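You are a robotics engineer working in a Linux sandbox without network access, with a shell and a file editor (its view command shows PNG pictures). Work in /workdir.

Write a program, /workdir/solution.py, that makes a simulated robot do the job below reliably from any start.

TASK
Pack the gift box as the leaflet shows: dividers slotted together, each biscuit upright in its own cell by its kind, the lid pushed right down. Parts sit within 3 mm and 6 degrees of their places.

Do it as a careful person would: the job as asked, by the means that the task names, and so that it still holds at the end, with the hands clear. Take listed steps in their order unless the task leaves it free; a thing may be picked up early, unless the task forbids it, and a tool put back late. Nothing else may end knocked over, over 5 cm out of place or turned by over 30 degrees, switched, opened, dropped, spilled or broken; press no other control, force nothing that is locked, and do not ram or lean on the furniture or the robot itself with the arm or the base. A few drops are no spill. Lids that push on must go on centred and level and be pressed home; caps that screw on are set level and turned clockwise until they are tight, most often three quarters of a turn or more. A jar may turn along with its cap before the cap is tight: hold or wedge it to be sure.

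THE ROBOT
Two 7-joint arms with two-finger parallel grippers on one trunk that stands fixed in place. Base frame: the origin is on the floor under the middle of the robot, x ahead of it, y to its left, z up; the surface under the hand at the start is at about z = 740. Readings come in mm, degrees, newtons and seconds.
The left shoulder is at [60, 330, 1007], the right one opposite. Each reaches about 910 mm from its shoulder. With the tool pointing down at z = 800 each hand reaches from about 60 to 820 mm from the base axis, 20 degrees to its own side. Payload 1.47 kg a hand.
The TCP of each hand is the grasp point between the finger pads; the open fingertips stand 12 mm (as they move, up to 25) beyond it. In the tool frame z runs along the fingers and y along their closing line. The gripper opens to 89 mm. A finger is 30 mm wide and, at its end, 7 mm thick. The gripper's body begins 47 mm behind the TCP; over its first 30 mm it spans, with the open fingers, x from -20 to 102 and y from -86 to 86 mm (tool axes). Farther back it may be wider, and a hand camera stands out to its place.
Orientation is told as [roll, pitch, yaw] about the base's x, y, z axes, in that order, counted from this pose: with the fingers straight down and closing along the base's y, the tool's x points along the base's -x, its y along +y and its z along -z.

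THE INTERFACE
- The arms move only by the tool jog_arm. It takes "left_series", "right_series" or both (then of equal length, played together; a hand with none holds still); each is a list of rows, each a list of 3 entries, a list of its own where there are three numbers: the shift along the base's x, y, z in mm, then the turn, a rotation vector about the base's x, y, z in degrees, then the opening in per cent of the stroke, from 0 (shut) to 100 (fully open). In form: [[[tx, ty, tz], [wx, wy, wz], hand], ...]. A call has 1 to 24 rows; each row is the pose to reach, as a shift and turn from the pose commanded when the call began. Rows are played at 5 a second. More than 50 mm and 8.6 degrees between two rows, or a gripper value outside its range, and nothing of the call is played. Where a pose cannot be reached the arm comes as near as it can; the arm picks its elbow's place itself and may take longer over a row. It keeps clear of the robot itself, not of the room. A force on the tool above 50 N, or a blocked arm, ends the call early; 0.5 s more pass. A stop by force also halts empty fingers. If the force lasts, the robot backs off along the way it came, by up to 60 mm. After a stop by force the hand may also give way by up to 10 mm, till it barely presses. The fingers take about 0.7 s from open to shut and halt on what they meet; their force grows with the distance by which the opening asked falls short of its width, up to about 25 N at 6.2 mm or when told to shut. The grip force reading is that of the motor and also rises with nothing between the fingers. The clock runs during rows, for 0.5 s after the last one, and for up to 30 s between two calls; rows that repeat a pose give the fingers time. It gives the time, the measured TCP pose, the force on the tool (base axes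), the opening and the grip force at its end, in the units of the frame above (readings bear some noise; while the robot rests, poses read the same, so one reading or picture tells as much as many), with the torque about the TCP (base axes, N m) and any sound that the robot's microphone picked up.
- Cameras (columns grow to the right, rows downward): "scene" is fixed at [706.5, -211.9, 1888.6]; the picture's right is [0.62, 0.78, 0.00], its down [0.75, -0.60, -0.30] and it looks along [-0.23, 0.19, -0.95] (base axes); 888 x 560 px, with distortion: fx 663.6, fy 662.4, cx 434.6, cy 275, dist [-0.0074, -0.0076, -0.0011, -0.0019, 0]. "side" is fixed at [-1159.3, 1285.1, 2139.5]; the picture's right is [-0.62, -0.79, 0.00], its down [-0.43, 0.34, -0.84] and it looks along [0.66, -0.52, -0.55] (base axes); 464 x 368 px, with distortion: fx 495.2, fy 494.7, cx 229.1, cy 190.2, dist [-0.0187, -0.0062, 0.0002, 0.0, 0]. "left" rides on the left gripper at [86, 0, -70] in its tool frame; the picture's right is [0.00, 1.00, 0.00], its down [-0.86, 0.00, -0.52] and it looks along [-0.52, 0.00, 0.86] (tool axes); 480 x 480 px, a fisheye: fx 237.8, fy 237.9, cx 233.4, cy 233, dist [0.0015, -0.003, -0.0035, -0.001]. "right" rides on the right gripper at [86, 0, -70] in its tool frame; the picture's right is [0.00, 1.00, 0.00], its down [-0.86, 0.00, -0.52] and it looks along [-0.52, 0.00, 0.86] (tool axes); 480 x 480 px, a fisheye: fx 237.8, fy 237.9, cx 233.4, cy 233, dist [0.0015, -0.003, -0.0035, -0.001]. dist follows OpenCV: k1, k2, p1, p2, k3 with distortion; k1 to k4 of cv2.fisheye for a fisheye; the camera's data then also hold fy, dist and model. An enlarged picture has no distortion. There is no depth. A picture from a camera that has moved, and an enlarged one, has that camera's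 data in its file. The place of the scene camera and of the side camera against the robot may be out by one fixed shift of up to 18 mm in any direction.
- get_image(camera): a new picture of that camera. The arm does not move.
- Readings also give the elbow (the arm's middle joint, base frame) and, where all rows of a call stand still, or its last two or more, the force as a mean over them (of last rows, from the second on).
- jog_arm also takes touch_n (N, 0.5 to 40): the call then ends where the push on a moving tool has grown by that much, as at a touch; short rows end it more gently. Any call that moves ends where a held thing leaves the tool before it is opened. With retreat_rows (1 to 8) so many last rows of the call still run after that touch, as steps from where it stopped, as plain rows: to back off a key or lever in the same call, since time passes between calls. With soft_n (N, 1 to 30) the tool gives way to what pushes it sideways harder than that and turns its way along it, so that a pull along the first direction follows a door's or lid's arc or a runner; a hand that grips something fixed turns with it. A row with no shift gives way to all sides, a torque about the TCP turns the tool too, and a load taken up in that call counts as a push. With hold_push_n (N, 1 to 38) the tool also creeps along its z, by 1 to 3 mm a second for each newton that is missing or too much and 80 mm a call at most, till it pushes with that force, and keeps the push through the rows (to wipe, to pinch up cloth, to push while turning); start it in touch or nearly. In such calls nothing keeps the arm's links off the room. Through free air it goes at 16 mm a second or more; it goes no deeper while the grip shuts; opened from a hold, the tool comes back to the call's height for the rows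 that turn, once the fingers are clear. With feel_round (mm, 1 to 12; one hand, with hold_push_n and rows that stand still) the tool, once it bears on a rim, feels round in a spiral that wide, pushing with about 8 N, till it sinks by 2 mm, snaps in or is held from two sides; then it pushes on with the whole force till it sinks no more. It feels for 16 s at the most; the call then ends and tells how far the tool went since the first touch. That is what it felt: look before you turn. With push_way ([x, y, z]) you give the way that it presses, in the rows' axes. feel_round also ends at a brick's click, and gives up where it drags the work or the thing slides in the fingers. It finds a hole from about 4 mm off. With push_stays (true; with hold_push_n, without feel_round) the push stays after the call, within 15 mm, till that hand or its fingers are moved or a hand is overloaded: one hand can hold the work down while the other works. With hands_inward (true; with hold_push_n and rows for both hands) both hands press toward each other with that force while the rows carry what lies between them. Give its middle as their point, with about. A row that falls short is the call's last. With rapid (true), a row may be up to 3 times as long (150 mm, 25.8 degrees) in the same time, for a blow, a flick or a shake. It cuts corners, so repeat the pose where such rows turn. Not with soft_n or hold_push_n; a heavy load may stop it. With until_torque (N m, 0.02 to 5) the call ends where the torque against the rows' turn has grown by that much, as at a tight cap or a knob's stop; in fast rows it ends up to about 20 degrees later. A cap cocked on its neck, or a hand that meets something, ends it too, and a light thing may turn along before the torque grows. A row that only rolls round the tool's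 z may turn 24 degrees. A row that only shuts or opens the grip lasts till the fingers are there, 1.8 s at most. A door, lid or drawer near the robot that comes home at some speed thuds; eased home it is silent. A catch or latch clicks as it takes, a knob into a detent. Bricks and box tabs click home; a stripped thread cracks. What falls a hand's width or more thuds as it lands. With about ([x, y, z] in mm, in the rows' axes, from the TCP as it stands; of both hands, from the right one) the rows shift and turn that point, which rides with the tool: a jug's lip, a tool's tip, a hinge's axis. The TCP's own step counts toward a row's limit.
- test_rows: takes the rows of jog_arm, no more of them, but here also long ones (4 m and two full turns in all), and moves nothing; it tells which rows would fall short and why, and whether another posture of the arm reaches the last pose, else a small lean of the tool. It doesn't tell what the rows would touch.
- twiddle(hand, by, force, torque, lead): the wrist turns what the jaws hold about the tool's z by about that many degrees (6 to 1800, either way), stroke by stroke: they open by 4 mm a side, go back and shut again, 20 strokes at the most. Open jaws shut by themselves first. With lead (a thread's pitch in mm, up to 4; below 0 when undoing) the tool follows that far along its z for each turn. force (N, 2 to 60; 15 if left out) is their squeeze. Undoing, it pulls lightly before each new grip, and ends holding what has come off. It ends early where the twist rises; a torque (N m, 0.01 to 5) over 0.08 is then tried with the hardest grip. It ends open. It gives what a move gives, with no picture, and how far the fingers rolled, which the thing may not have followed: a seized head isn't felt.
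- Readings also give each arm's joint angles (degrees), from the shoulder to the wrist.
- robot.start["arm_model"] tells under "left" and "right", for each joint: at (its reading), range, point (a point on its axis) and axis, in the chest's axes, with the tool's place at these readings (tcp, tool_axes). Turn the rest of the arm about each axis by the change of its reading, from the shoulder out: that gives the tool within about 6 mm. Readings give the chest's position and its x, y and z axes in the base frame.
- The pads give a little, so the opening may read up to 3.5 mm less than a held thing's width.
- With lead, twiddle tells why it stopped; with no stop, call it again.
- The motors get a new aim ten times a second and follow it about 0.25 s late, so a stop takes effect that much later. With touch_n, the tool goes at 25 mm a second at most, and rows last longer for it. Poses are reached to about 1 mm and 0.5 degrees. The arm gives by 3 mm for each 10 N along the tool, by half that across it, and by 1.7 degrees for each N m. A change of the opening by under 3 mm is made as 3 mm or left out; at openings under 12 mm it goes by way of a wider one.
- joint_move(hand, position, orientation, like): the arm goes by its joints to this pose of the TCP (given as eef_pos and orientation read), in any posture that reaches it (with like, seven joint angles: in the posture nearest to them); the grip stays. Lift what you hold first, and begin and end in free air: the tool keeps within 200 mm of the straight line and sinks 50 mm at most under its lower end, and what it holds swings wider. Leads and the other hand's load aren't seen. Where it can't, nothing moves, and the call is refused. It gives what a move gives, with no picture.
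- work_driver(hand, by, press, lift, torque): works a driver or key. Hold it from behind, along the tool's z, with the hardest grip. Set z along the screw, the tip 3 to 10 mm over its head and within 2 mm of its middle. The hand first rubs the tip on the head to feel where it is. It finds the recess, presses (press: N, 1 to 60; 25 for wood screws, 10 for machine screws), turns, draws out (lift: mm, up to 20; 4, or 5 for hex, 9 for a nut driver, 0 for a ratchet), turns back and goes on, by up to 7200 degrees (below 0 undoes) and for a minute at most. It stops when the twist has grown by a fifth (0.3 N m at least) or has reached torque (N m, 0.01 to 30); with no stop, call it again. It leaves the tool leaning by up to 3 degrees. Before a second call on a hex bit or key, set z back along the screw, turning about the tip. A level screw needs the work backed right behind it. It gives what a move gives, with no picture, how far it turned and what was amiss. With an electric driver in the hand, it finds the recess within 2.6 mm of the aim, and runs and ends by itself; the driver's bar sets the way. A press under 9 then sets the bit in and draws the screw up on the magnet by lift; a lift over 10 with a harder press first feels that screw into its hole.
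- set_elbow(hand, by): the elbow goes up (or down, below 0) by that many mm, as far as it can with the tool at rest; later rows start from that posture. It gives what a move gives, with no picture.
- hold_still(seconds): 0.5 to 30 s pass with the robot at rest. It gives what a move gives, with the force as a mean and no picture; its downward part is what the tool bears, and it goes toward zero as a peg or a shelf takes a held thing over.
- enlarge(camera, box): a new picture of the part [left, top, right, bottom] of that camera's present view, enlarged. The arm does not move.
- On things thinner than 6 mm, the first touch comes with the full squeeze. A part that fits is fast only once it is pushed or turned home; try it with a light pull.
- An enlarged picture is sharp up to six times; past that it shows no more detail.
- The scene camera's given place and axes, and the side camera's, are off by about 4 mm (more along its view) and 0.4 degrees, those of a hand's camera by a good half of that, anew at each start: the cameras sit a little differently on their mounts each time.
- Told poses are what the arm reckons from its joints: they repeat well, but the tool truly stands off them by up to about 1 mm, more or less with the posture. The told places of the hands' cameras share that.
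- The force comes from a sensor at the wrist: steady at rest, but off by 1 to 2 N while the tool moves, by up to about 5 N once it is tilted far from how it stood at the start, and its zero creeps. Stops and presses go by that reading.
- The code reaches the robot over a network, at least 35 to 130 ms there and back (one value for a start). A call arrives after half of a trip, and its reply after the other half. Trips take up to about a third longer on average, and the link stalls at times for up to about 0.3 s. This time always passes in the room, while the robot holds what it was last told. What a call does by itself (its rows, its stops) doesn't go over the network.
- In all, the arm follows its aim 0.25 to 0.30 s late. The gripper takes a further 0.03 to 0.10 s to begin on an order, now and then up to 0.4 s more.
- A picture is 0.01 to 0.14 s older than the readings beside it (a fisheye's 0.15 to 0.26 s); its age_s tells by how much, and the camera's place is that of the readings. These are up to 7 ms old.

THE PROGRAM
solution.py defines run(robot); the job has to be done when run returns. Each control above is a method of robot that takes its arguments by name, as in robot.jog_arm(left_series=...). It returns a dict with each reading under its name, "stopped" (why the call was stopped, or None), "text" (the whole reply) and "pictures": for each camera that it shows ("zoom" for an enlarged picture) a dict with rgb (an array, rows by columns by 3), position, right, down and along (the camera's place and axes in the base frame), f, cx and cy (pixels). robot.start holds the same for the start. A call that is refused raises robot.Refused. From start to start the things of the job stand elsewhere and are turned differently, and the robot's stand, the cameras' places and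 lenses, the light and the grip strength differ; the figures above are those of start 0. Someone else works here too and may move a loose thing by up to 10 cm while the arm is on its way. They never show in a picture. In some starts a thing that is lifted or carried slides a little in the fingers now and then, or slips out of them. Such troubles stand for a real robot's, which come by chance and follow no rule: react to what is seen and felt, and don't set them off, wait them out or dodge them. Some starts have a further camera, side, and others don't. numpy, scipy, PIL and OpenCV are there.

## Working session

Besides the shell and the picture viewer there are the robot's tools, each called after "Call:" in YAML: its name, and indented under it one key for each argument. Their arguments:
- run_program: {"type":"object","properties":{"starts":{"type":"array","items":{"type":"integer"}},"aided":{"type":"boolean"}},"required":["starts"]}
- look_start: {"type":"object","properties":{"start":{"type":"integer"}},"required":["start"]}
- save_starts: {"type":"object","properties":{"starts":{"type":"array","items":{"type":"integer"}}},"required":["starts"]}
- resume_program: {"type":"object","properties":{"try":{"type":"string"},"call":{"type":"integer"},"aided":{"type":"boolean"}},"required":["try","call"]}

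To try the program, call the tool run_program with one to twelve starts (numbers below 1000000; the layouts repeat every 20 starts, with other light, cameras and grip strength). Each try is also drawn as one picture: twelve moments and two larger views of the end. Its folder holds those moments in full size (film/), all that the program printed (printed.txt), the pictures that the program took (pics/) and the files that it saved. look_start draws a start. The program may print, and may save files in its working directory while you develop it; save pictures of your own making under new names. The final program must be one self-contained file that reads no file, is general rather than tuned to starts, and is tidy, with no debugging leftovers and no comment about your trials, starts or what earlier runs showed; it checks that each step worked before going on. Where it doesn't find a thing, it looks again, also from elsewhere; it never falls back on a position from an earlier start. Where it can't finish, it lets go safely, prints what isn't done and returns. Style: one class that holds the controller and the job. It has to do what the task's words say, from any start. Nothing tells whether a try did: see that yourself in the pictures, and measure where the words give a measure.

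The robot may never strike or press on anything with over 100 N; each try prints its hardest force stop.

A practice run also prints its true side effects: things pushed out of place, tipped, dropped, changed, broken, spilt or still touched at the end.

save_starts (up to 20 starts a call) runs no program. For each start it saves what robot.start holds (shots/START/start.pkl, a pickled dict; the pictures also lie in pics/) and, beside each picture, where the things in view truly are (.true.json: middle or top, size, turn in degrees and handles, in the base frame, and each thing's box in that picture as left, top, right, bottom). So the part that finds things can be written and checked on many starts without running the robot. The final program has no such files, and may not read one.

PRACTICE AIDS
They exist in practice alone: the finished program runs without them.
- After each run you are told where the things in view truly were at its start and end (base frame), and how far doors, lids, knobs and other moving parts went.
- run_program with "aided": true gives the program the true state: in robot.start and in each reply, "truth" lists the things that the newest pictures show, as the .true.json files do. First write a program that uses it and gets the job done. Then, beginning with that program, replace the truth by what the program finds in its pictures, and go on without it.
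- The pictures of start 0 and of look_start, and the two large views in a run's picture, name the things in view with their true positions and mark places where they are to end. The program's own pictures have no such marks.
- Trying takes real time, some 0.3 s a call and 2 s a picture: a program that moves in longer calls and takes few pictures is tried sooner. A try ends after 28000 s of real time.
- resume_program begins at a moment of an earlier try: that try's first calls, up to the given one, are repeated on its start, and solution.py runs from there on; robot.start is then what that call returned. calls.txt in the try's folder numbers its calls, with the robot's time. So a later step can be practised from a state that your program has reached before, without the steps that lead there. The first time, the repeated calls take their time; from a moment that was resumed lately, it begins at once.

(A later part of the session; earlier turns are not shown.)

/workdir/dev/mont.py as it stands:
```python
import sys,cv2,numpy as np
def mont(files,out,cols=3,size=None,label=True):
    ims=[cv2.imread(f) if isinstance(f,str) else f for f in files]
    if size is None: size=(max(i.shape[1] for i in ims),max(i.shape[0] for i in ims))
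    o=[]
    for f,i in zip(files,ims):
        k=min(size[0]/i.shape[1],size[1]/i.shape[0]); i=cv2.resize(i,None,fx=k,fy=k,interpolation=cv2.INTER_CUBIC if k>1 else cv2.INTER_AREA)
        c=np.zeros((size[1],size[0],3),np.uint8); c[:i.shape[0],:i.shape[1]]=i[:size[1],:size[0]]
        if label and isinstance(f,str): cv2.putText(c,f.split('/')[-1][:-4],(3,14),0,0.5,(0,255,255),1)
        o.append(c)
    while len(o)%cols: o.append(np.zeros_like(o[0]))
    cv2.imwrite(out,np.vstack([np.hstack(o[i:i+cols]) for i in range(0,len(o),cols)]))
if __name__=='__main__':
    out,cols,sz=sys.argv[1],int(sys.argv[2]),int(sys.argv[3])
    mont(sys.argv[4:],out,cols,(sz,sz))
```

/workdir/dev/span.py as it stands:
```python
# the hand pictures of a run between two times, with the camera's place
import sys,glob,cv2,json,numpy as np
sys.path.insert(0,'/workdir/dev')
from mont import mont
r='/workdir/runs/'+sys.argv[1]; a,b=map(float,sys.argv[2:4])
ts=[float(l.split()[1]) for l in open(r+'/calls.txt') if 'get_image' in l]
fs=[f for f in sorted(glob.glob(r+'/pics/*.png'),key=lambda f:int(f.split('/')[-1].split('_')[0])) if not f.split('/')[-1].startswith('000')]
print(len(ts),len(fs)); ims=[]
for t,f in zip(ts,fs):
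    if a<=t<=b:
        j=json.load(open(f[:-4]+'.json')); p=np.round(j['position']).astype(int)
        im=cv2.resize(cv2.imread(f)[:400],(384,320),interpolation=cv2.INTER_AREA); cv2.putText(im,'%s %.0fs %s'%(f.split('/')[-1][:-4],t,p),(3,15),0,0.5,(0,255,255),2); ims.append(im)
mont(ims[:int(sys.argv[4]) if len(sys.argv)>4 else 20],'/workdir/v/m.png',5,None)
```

View /workdir/v/m045_last.png

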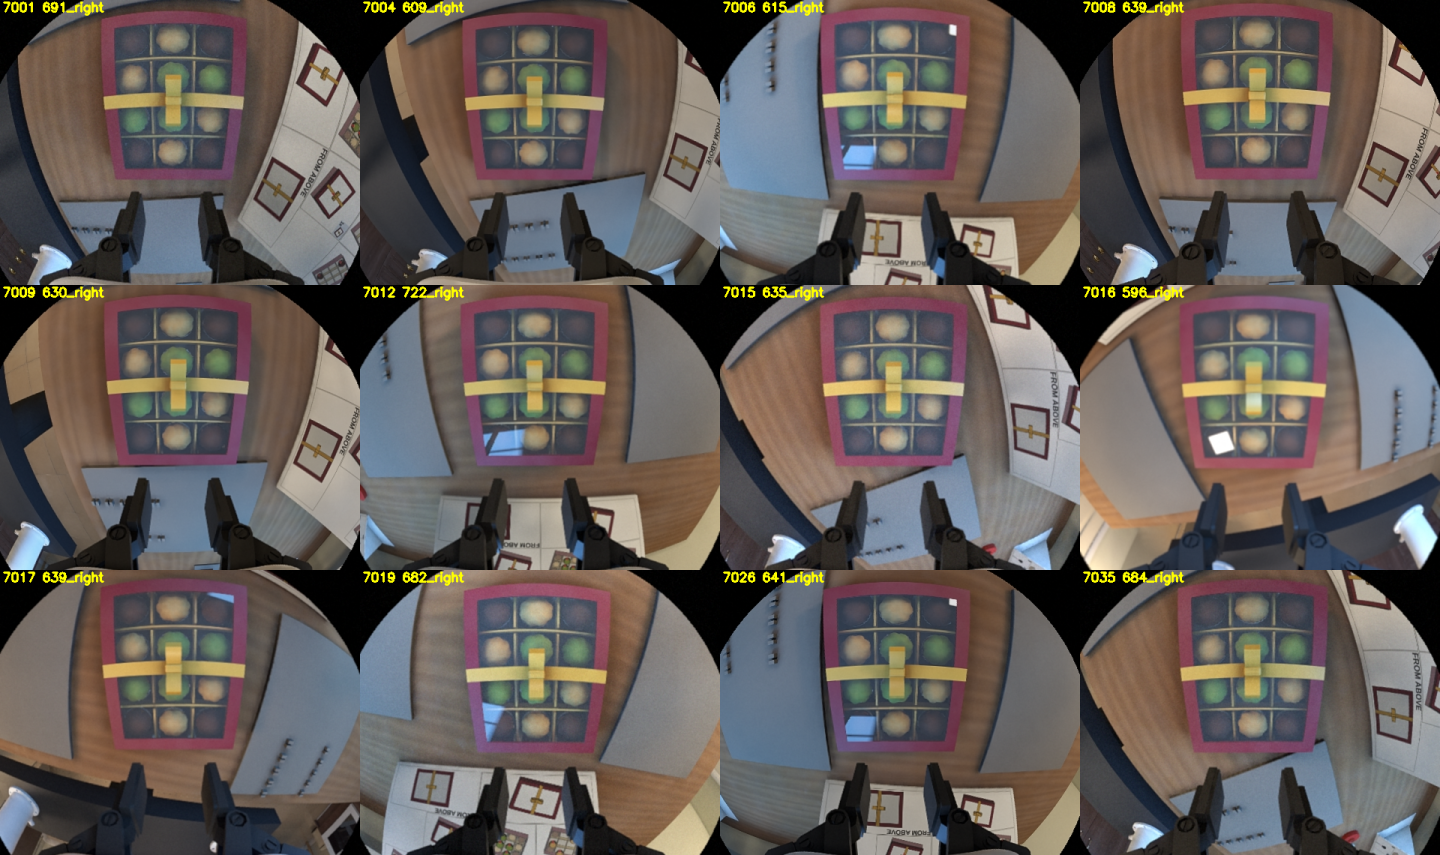

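```bash
cd /workdir && python3 dev/span.py 045_start7012 160 262 20; python3 -c "
import cv2; im=cv2.imread('v/m.png'); cv2.imwrite('v/m.png',cv2.resize(im,None,fx=.8,fy=.8,interpolation=cv2.INTER_AREA))"; awk '$2>160 && $2<300 {printf "%s:%s%s ", $1,$2,($4=="get_image"?"P":"")}' runs/045_start7012/calls.txt; echo; grep -i -c "force\|stop" runs/045_start7012/calls.txt; cat dev/tail.py | head -60
```

```text
173 173
84:162.6 85:162.7P 86:168.6 87:168.8P 88:176.2 89:176.3P 90:184.2 91:184.3P 92:192.6 93:192.7P 94:194.5 95:194.6P 96:196.0 97:196.1P 98:199.8 99:200.8 100:204.1 101:205.4 102:206.7 103:208.3 104:210.3 105:211.4 106:213.1 107:214.0 108:215.8 109:217.3 110:221.4 111:223.1 112:223.2P 113:230.5 114:230.6P 115:232.4 116:232.5P 117:233.9 118:234.0P 119:237.4 120:238.5 121:240.6 122:241.6 123:242.7 124:244.4 125:245.5 126:247.6 127:251.9 128:253.4 129:254.6 130:254.8P 131:256.3 132:256.4P 133:257.7 134:257.8P 135:259.9 136:260.9 137:263.0 138:264.3 139:265.4 140:267.2 141:271.5 142:275.9 143:279.0 144:279.1P 145:283.8 146:284.9 147:286.4 148:287.9 149:293.2 150:293.4P 151:294.7 152:298.1 153:299.4 154:299.5P 
0


# ======================= development only =======================
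import pickle as _pk, functools as _ft, sys as _sys, traceback as _tb
np.set_printoptions(suppress=True, precision=2, linewidth=200)
_LOG = open('log.txt', 'w', buffering=1)
_P = [None]
def _log(*a): print('%6.1f' % _P[0].now['time'], *a, file=_LOG)
def _fmt(x):
    if isinstance(x, np.ndarray) and x.shape == (4, 4):
        return 'T(%.1f %.1f %.1f|%.1f t%.1f)' % (*x[:3, 3], heading(x) if x[2, 2] > 0.01 else tool_yaw(x), np.degrees(np.arccos(min(1, abs(x[2, 2])))))
    if isinstance(x, SimpleNamespace):
        if hasattr(x, 'rgb'): return 'v%s' % getattr(x, 'n', '?')
        if hasattr(x, 'frame'): return 'D(%s s%.2f b%.2f)' % (_fmt(x.frame), getattr(x, 'score', 0), getattr(x, 'breadth', 0))
        if hasattr(x, 'score'): return 'B(%s %s t%.0f s%.2f)' % (x.kind, x.place.round(1), angle_between(x.axis, UP), x.score)
        if hasattr(x, 'outline'): return 'S%d' % (2 * x.size[0]) if hasattr(x, 'size') else 'plate'
        if hasattr(x, 'place'): return 'R(%s)' % x.place.round(1)
    if isinstance(x, (list, tuple)): return '[' + ' '.join(_fmt(y) for y in x[:14]) + ']'
    if isinstance(x, np.ndarray): return str(x.round(1)).replace('\n', '') if x.size < 10 else 'arr'
    if isinstance(x, float): return '%.2f' % x
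    return str(x)
def _wrap(f, name, method, enter=True):
    if isinstance(f, staticmethod): return f
    @_ft.wraps(f)
    def g(*a, **k):
        b = a[1:] if method else a
        if enter: _log('>', name, *map(_fmt, b))
        try: r = f(*a, **k)
        except Exception as e:
            if name.startswith(('pack_', 'get_ready')): _log(_tb.format_exc() if not isinstance(e, RuntimeError) else 'ERROR %s' % e)
            raise
        _log('<' if enter else ' ', name, *([] if enter else map(_fmt, b[:3])), '=', _fmt(r))
        return r
    return g
_QUIET = set('gap way_out look_across tool width holds play way move feel grip rise travel stops park easiest either_way look effort awkwardness missed lies_free middle obstacles seek_lid find clamp close_in lift look_from look_down look_over view_box pack is_loose seated best_grip pinch put_back light_push'.split())
for _n, _f in list(vars(Packer).items()):
    if callable(_f) and not _n.startswith('_') and _n not in _QUIET: setattr(Packer, _n, _wrap(_f, _n, True))
for _n in ('fit_shape', 'size_up_biscuit', 'seek_frame', 'seek_biscuits', 'seek_dividers', 'size_up_divider', 'seated_biscuit', 'seek_change'):
    globals()[_n] = _wrap(globals()[_n], _n, False, False)
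_fm = fit_mount
def fit_mount(*a):
    r = _fm(*a); _log('  mount', r[0][:3, 3], Rotation.from_matrix(r[0][:3, :3]).as_rotvec(degrees=True), _fmt(r[1]), round(r[2], 2)); return r
class _Robot:
    def __init__(s, r): s.r = r; s.start = r.start; s.Refused = r.Refused; s.pic = None; s.calls = 0
    def __getattr__(s, n):
        def g(**k):
            s.calls += 1
            r = getattr(s.r, n)(**k)
            if n == 'get_image': s.pic = r
            if n in ('jog_arm', 'joint_move'):
                h = k.get('hand') or ('left' if 'left_series' in k else 'right')
                snd = [l[:90] for l in r['text'].split('\n') if any(w in l for w in ('thud', 'click', 'crack', 'short'))]
                if r['stopped'] or snd or 'touch_n' in k:
                    _log('  call', s.calls, h, r[h + '_eef_pos'], r[h + '_orientation'], 'F', r[h + '_force'], 'M', r[h + '_moment'], 'w', r[h + '_grip_width'], (r['stopped'] or '')[:120], *snd)
            return r
        return g
_look = Packer.look
_N = [0]
_LAST = {}
def _inhand(s, hand, r):
```

View /workdir/v/m.png

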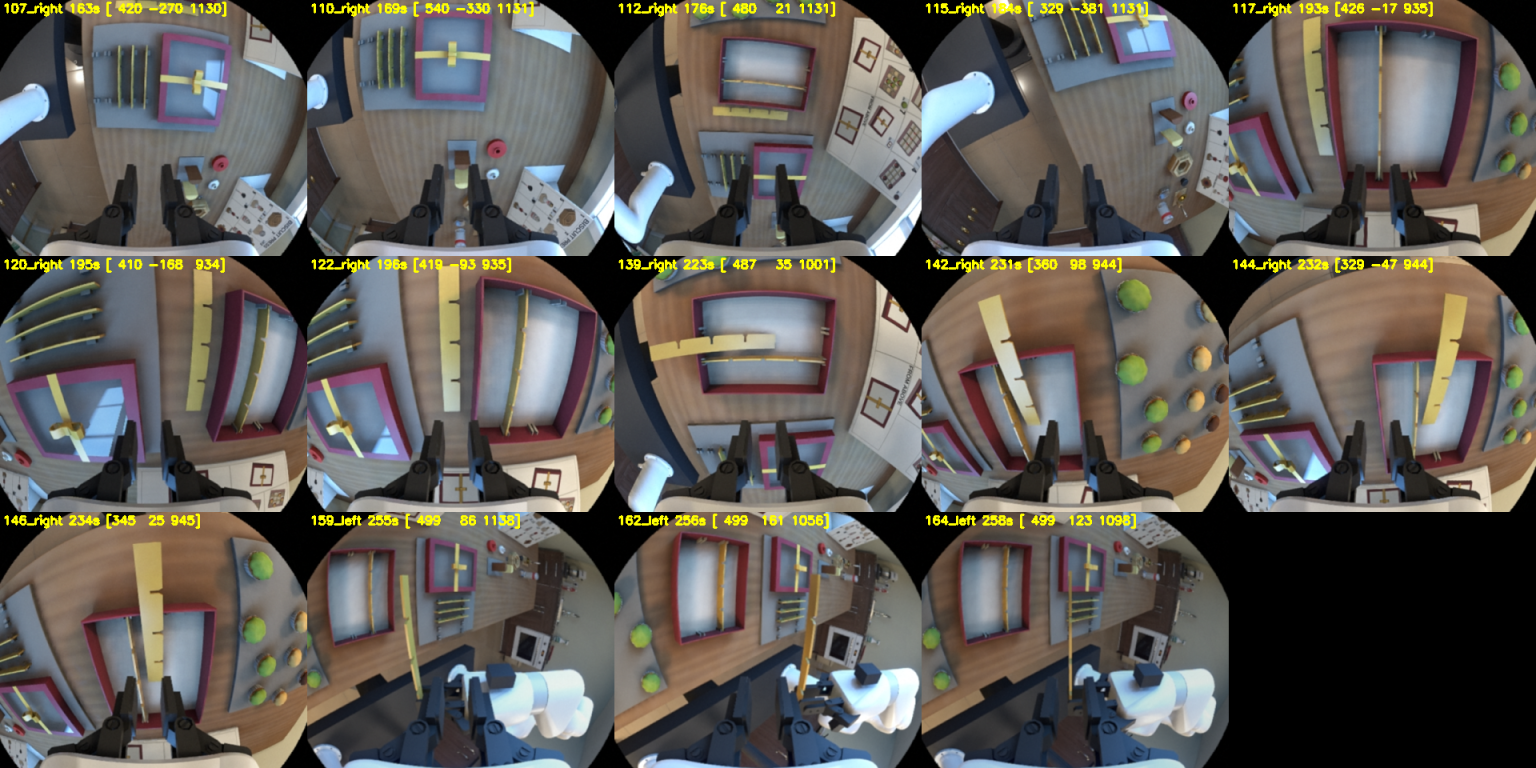

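```bash
cd /workdir && cmp solution.py /tmp/solution_v12.py && cat > solution.py <<'E'
def run(robot):
    print(robot.start.get('stopped'))
    print(robot.start['text'][:700])
E
awk '$2>398 && $2<480 {printf "%s:%s%s ", $1,$2,($4=="get_image"?"P":"")}' runs/045_start7012/calls.txt
```

```text
211:398.8 212:398.9P 213:400.2 214:402.9 215:403.0P 216:409.7 217:409.8P 218:411.6 219:411.7P 220:413.1 221:413.2P 222:416.5 223:417.6 224:420.6 225:421.9 226:422.9 227:424.3 228:426.7 229:429.8 230:431.9 231:436.1 232:437.6 233:438.9 234:439.0P 235:440.5 236:440.6P 237:441.9 238:442.0P 239:443.9 240:445.0 241:447.1 242:448.2 243:449.2 244:451.1 245:455.4 246:459.6 247:461.0 248:464.1 249:466.1 250:470.4 251:471.7 252:472.9 253:473.1P 254:474.6 255:474.7P 256:476.0 257:476.1P 258:477.9 259:479.0 
```

Call:
resume_program:
  try: "045_start7012"
  call: 111

```text
start 7012: the program ran to its end; ended at 223 s after 0 calls; force stops 0; side effects: none; picture: runs/046_start7012/film.png
truly, at the start (base frame, mm): gift box middle [485.0, 6.0, 761.0], turned -7.0 degrees; long divider middle [290.0, -289.0, 762.0], turned -93.0 degrees; long divider middle [321.0, -290.0, 762.0], turned -93.0 degrees; short divider middle [352.0, -292.0, 762.0], turned -93.0 degrees; short divider middle [383.0, -294.0, 762.0], turned -93.0 degrees; short divider middle [414.0, -295.0, 762.0], turned -93.0 degrees; chocolate sandwich biscuit middle [281.0, 377.0, 761.0], turned 100.0 degrees; vanilla sandwich biscuit middle [348.0, 314.0, 766.0], turned 83.0 degrees; pistachio sandwich biscuit middle [337.0, 179.0, 766.0], turned -44.0 degrees; chocolate sandwich biscuit middle [421.0, 381.0, 766.0], turned 111.0 degrees; vanilla sandwich biscuit middle [427.0, 290.0,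 766.0], turned -178.0 degrees; pistachio sandwich biscuit middle [430.0, 164.0, 766.0], turned -80.0 degrees; pistachio sandwich biscuit middle [503.0, 205.0, 766.0], turned -132.0 degrees; vanilla sandwich biscuit middle [503.0, 290.0, 766.0], turned -109.0 degrees; chocolate sandwich biscuit middle [503.0, 375.0, 766.0], turned -86.0 degrees; pistachio sandwich biscuit middle [579.0, 205.0, 766.0], turned -63.0 degrees
truly, at the end (base frame, mm): gift box middle [485.0, 6.0, 761.0], turned -7.0 degrees; long divider middle [481.0, -20.0, 756.0], turned -7.0 degrees; long divider middle [407.0, 18.0, 776.0], turned -8.0 degrees; short divider middle [351.0, -292.0, 762.0], turned -93.0 degrees; short divider middle [382.0, -294.0, 762.0], turned -93.0 degrees; short divider middle [413.0, -295.0, 762.0], turned -93.0 degrees; chocolate sandwich biscuit middle [281.0, 377.0, 761.0], turned 100.0 degrees; vanilla sandwich biscuit middle [348.0, 314.0, 766.0], turned 83.0 degrees; pistachio sandwich biscuit middle [337.0, 179.0, 766.0], turned -44.0 degrees; chocolate sandwich biscuit middle [421.0, 381.0, 766.0], turned 111.0 degrees; vanilla sandwich biscuit middle [427.0, 290.0, 766.0], turned -178.0 degrees; pistachio sandwich biscuit middle [430.0, 164.0, 766.0], turned -80.0 degrees; pistachio sandwich biscuit middle [503.0, 205.0, 766.0], turned -132.0 degrees; vanilla sandwich biscuit middle [503.0, 290.0, 766.0], turned -109.0 degrees; chocolate sandwich biscuit middle [503.0, 375.0, 766.0], turned -86.0 degrees; pistachio sandwich biscuit middle [579.0, 205.0, 766.0], turned -63.0 degrees
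None
time: 223.1
left_eef_pos: [360.5, 399.7, 1020.1]
left_orientation: [0.1, 0.1, 90.0]
left_force: [-0.2, 0.7, -0.5]
left_moment: [-0.09, -0.04, 0.0]
left_grip_width: 89.0
left_gripper_force: 0.1
left_joint angles: [44.1, -48.5, -40.9, 136.5, -29.3, 84.8, -72.8]
left_elbow: [-55.2, 489.0, 1231.1]
right_eef_pos: [478.6, -49.5, 930.8]
right_orientation: [0.1, 0.3, -96.0]
right_force: [0.0, 0.0, 0.2]
right_moment: [0.01, 0.01, 0.0]
right_grip_width: 19.8
right_gripper_force: 0.0
right_joint angles: [4.9, 9.5, 30.4, 113.1, -5.4, 58.5, -46.2]
right_elbow: [150.2, -295.9, 1288.9]
right joints allow a turn about the tool's z of: [220.0, -130.0]
chest position: [-0.0, 0.0, 1007.0]
chest axes: [[1.0, 0.
```

```bash
cd /workdir && cat > solution.py <<'E'
def run(robot):
    print(robot.start.get('stopped'))
E
awk '$2>478 && $2<530 {printf "%s:%s%s ", $1,$2,($4=="get_image"?"P":"")}' runs/045_start7012/calls.txt; python3 dev/span.py 045_start7012 402 505 15; python3 -c "
import cv2; im=cv2.imread('v/m.png'); cv2.imwrite('v/m.png',cv2.resize(im,None,fx=.8,fy=.8,interpolation=cv2.INTER_AREA))"
```

```text
259:479.0 260:481.1 261:482.4 262:483.5 263:485.4 264:489.7 265:493.8 266:496.1 267:496.1P 268:500.9 269:501.9 270:503.0 271:504.5 272:506.2 273:506.3P 274:507.6 275:509.8 276:509.9P 277:512.3 278:512.4P 279:515.8 280:518.5 281:518.6P 282:521.3 283:521.4P 284:526.8 285:526.9P 286:528.9 287:529.0P 173 173
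```

View /workdir/v/m.png

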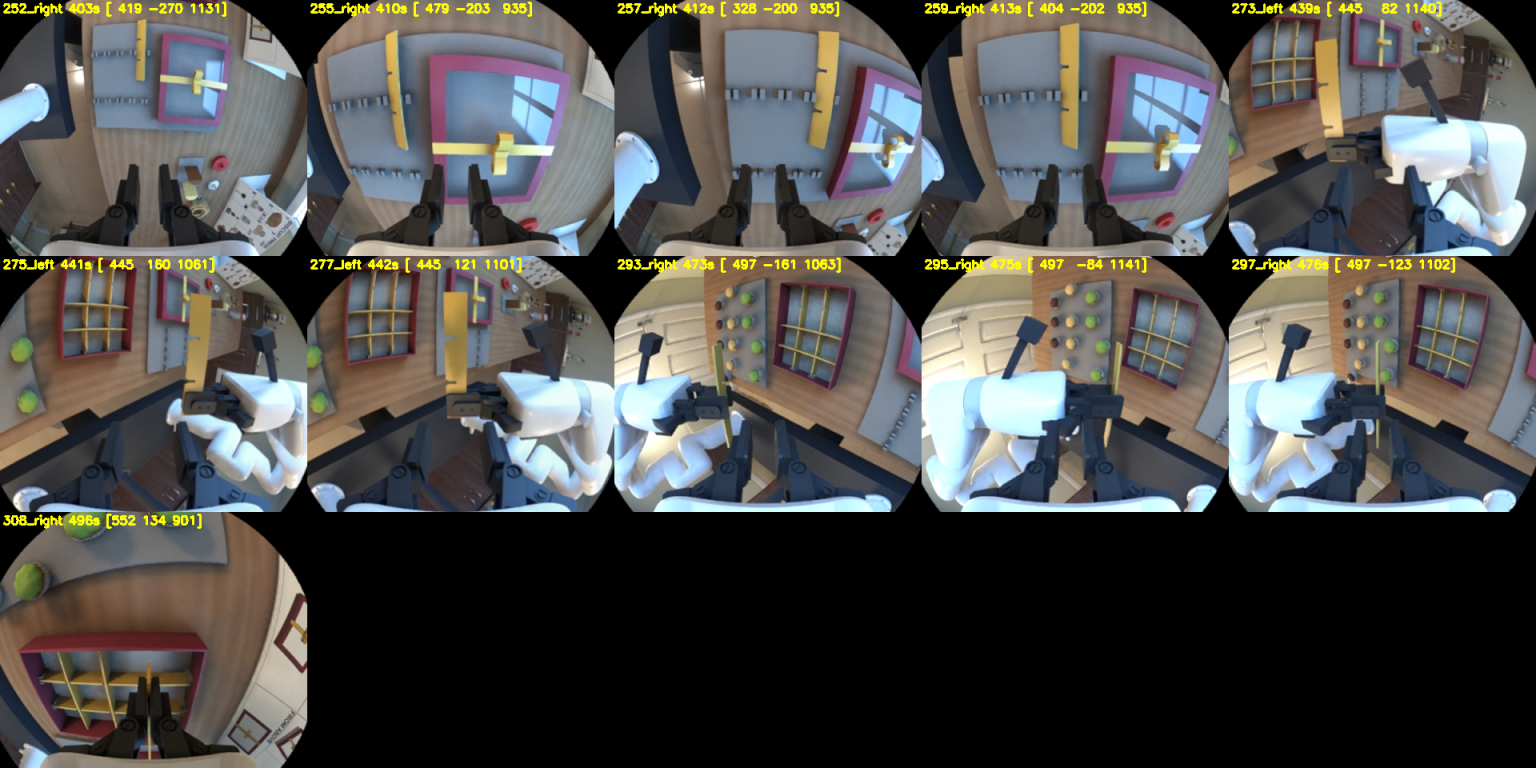

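Call:
resume_program:
  try: "045_start7012"
  call: 228

```text
start 7012: the program ran to its end; ended at 428 s after 0 calls; force stops 0; side effects: none; picture: runs/047_start7012/film.png
truly, at the start (base frame, mm): gift box middle [485.0, 6.0, 761.0], turned -7.0 degrees; long divider middle [290.0, -289.0, 762.0], turned -93.0 degrees; long divider middle [321.0, -290.0, 762.0], turned -93.0 degrees; short divider middle [352.0, -292.0, 762.0], turned -93.0 degrees; short divider middle [383.0, -294.0, 762.0], turned -93.0 degrees; short divider middle [414.0, -295.0, 762.0], turned -93.0 degrees; chocolate sandwich biscuit middle [281.0, 377.0, 761.0], turned 100.0 degrees; vanilla sandwich biscuit middle [348.0, 314.0, 766.0], turned 83.0 degrees; pistachio sandwich biscuit middle [337.0, 179.0, 766.0], turned -44.0 degrees; chocolate sandwich biscuit middle [421.0, 381.0, 766.0], turned 111.0 degrees; vanilla sandwich biscuit middle [427.0, 290.0, 766.0], turned -178.0 degrees; pistachio sandwich biscuit middle [430.0, 164.0, 766.0], turned -80.0 degrees; pistachio sandwich biscuit middle [503.0, 205.0, 766.0], turned -132.0 degrees; vanilla sandwich biscuit middle [503.0, 290.0, 766.0], turned -109.0 degrees; chocolate sandwich biscuit middle [503.0, 375.0, 766.0], turned -86.0 degrees; pistachio sandwich biscuit middle [579.0, 205.0, 766.0], turned -63.0 degrees
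truly, at the end (base frame, mm): gift box middle [486.0, 3.0, 761.0], turned -7.0 degrees; long divider middle [483.0, -23.0, 756.0], turned -7.0 degrees; long divider middle [489.0, 29.0, 756.0], turned -7.0 degrees; short divider middle [351.0, -292.0, 762.0], turned -93.0 degrees; short divider middle [434.0, 9.0, 756.0], turned -96.0 degrees; short divider middle [487.0, 3.0, 756.0], turned -96.0 degrees; chocolate sandwich biscuit middle [281.0, 377.0, 761.0], turned 100.0 degrees; vanilla sandwich biscuit middle [348.0, 314.0, 766.0], turned 83.0 degrees; pistachio sandwich biscuit middle [337.0, 179.0, 766.0], turned -44.0 degrees; chocolate sandwich biscuit middle [421.0, 381.0, 766.0], turned 111.0 degrees; vanilla sandwich biscuit middle [427.0, 290.0, 766.0], turned -178.0 degrees; pistachio sandwich biscuit middle [422.0, 168.0, 766.0], turned -87.0 degrees; pistachio sandwich biscuit middle [503.0, 205.0, 766.0], turned -132.0 degrees; vanilla sandwich biscuit middle [503.0, 290.0, 766.0], turned -109.0 degrees; chocolate sandwich biscuit middle [503.0, 375.0, 766.0], turned -86.0 degrees; pistachio sandwich biscuit middle [579.0, 205.0, 766.0], turned -63.0 degrees
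None
```

```bash
cd /workdir && cp /tmp/solution_v12.py solution.py && cmp solution.py runs/045_start7012/solution.py && cmp solution.py runs/043_start401/solution.py && cmp solution.py runs/044_start412/solution.py && python3 -m py_compile solution.py && echo "restored, identical to the tested file" && wc -l solution.py && grep -nE "open\(|pickle|truth|imwrite" solution.py
```

```text
restored, identical to the tested file
1592 solution.py
```

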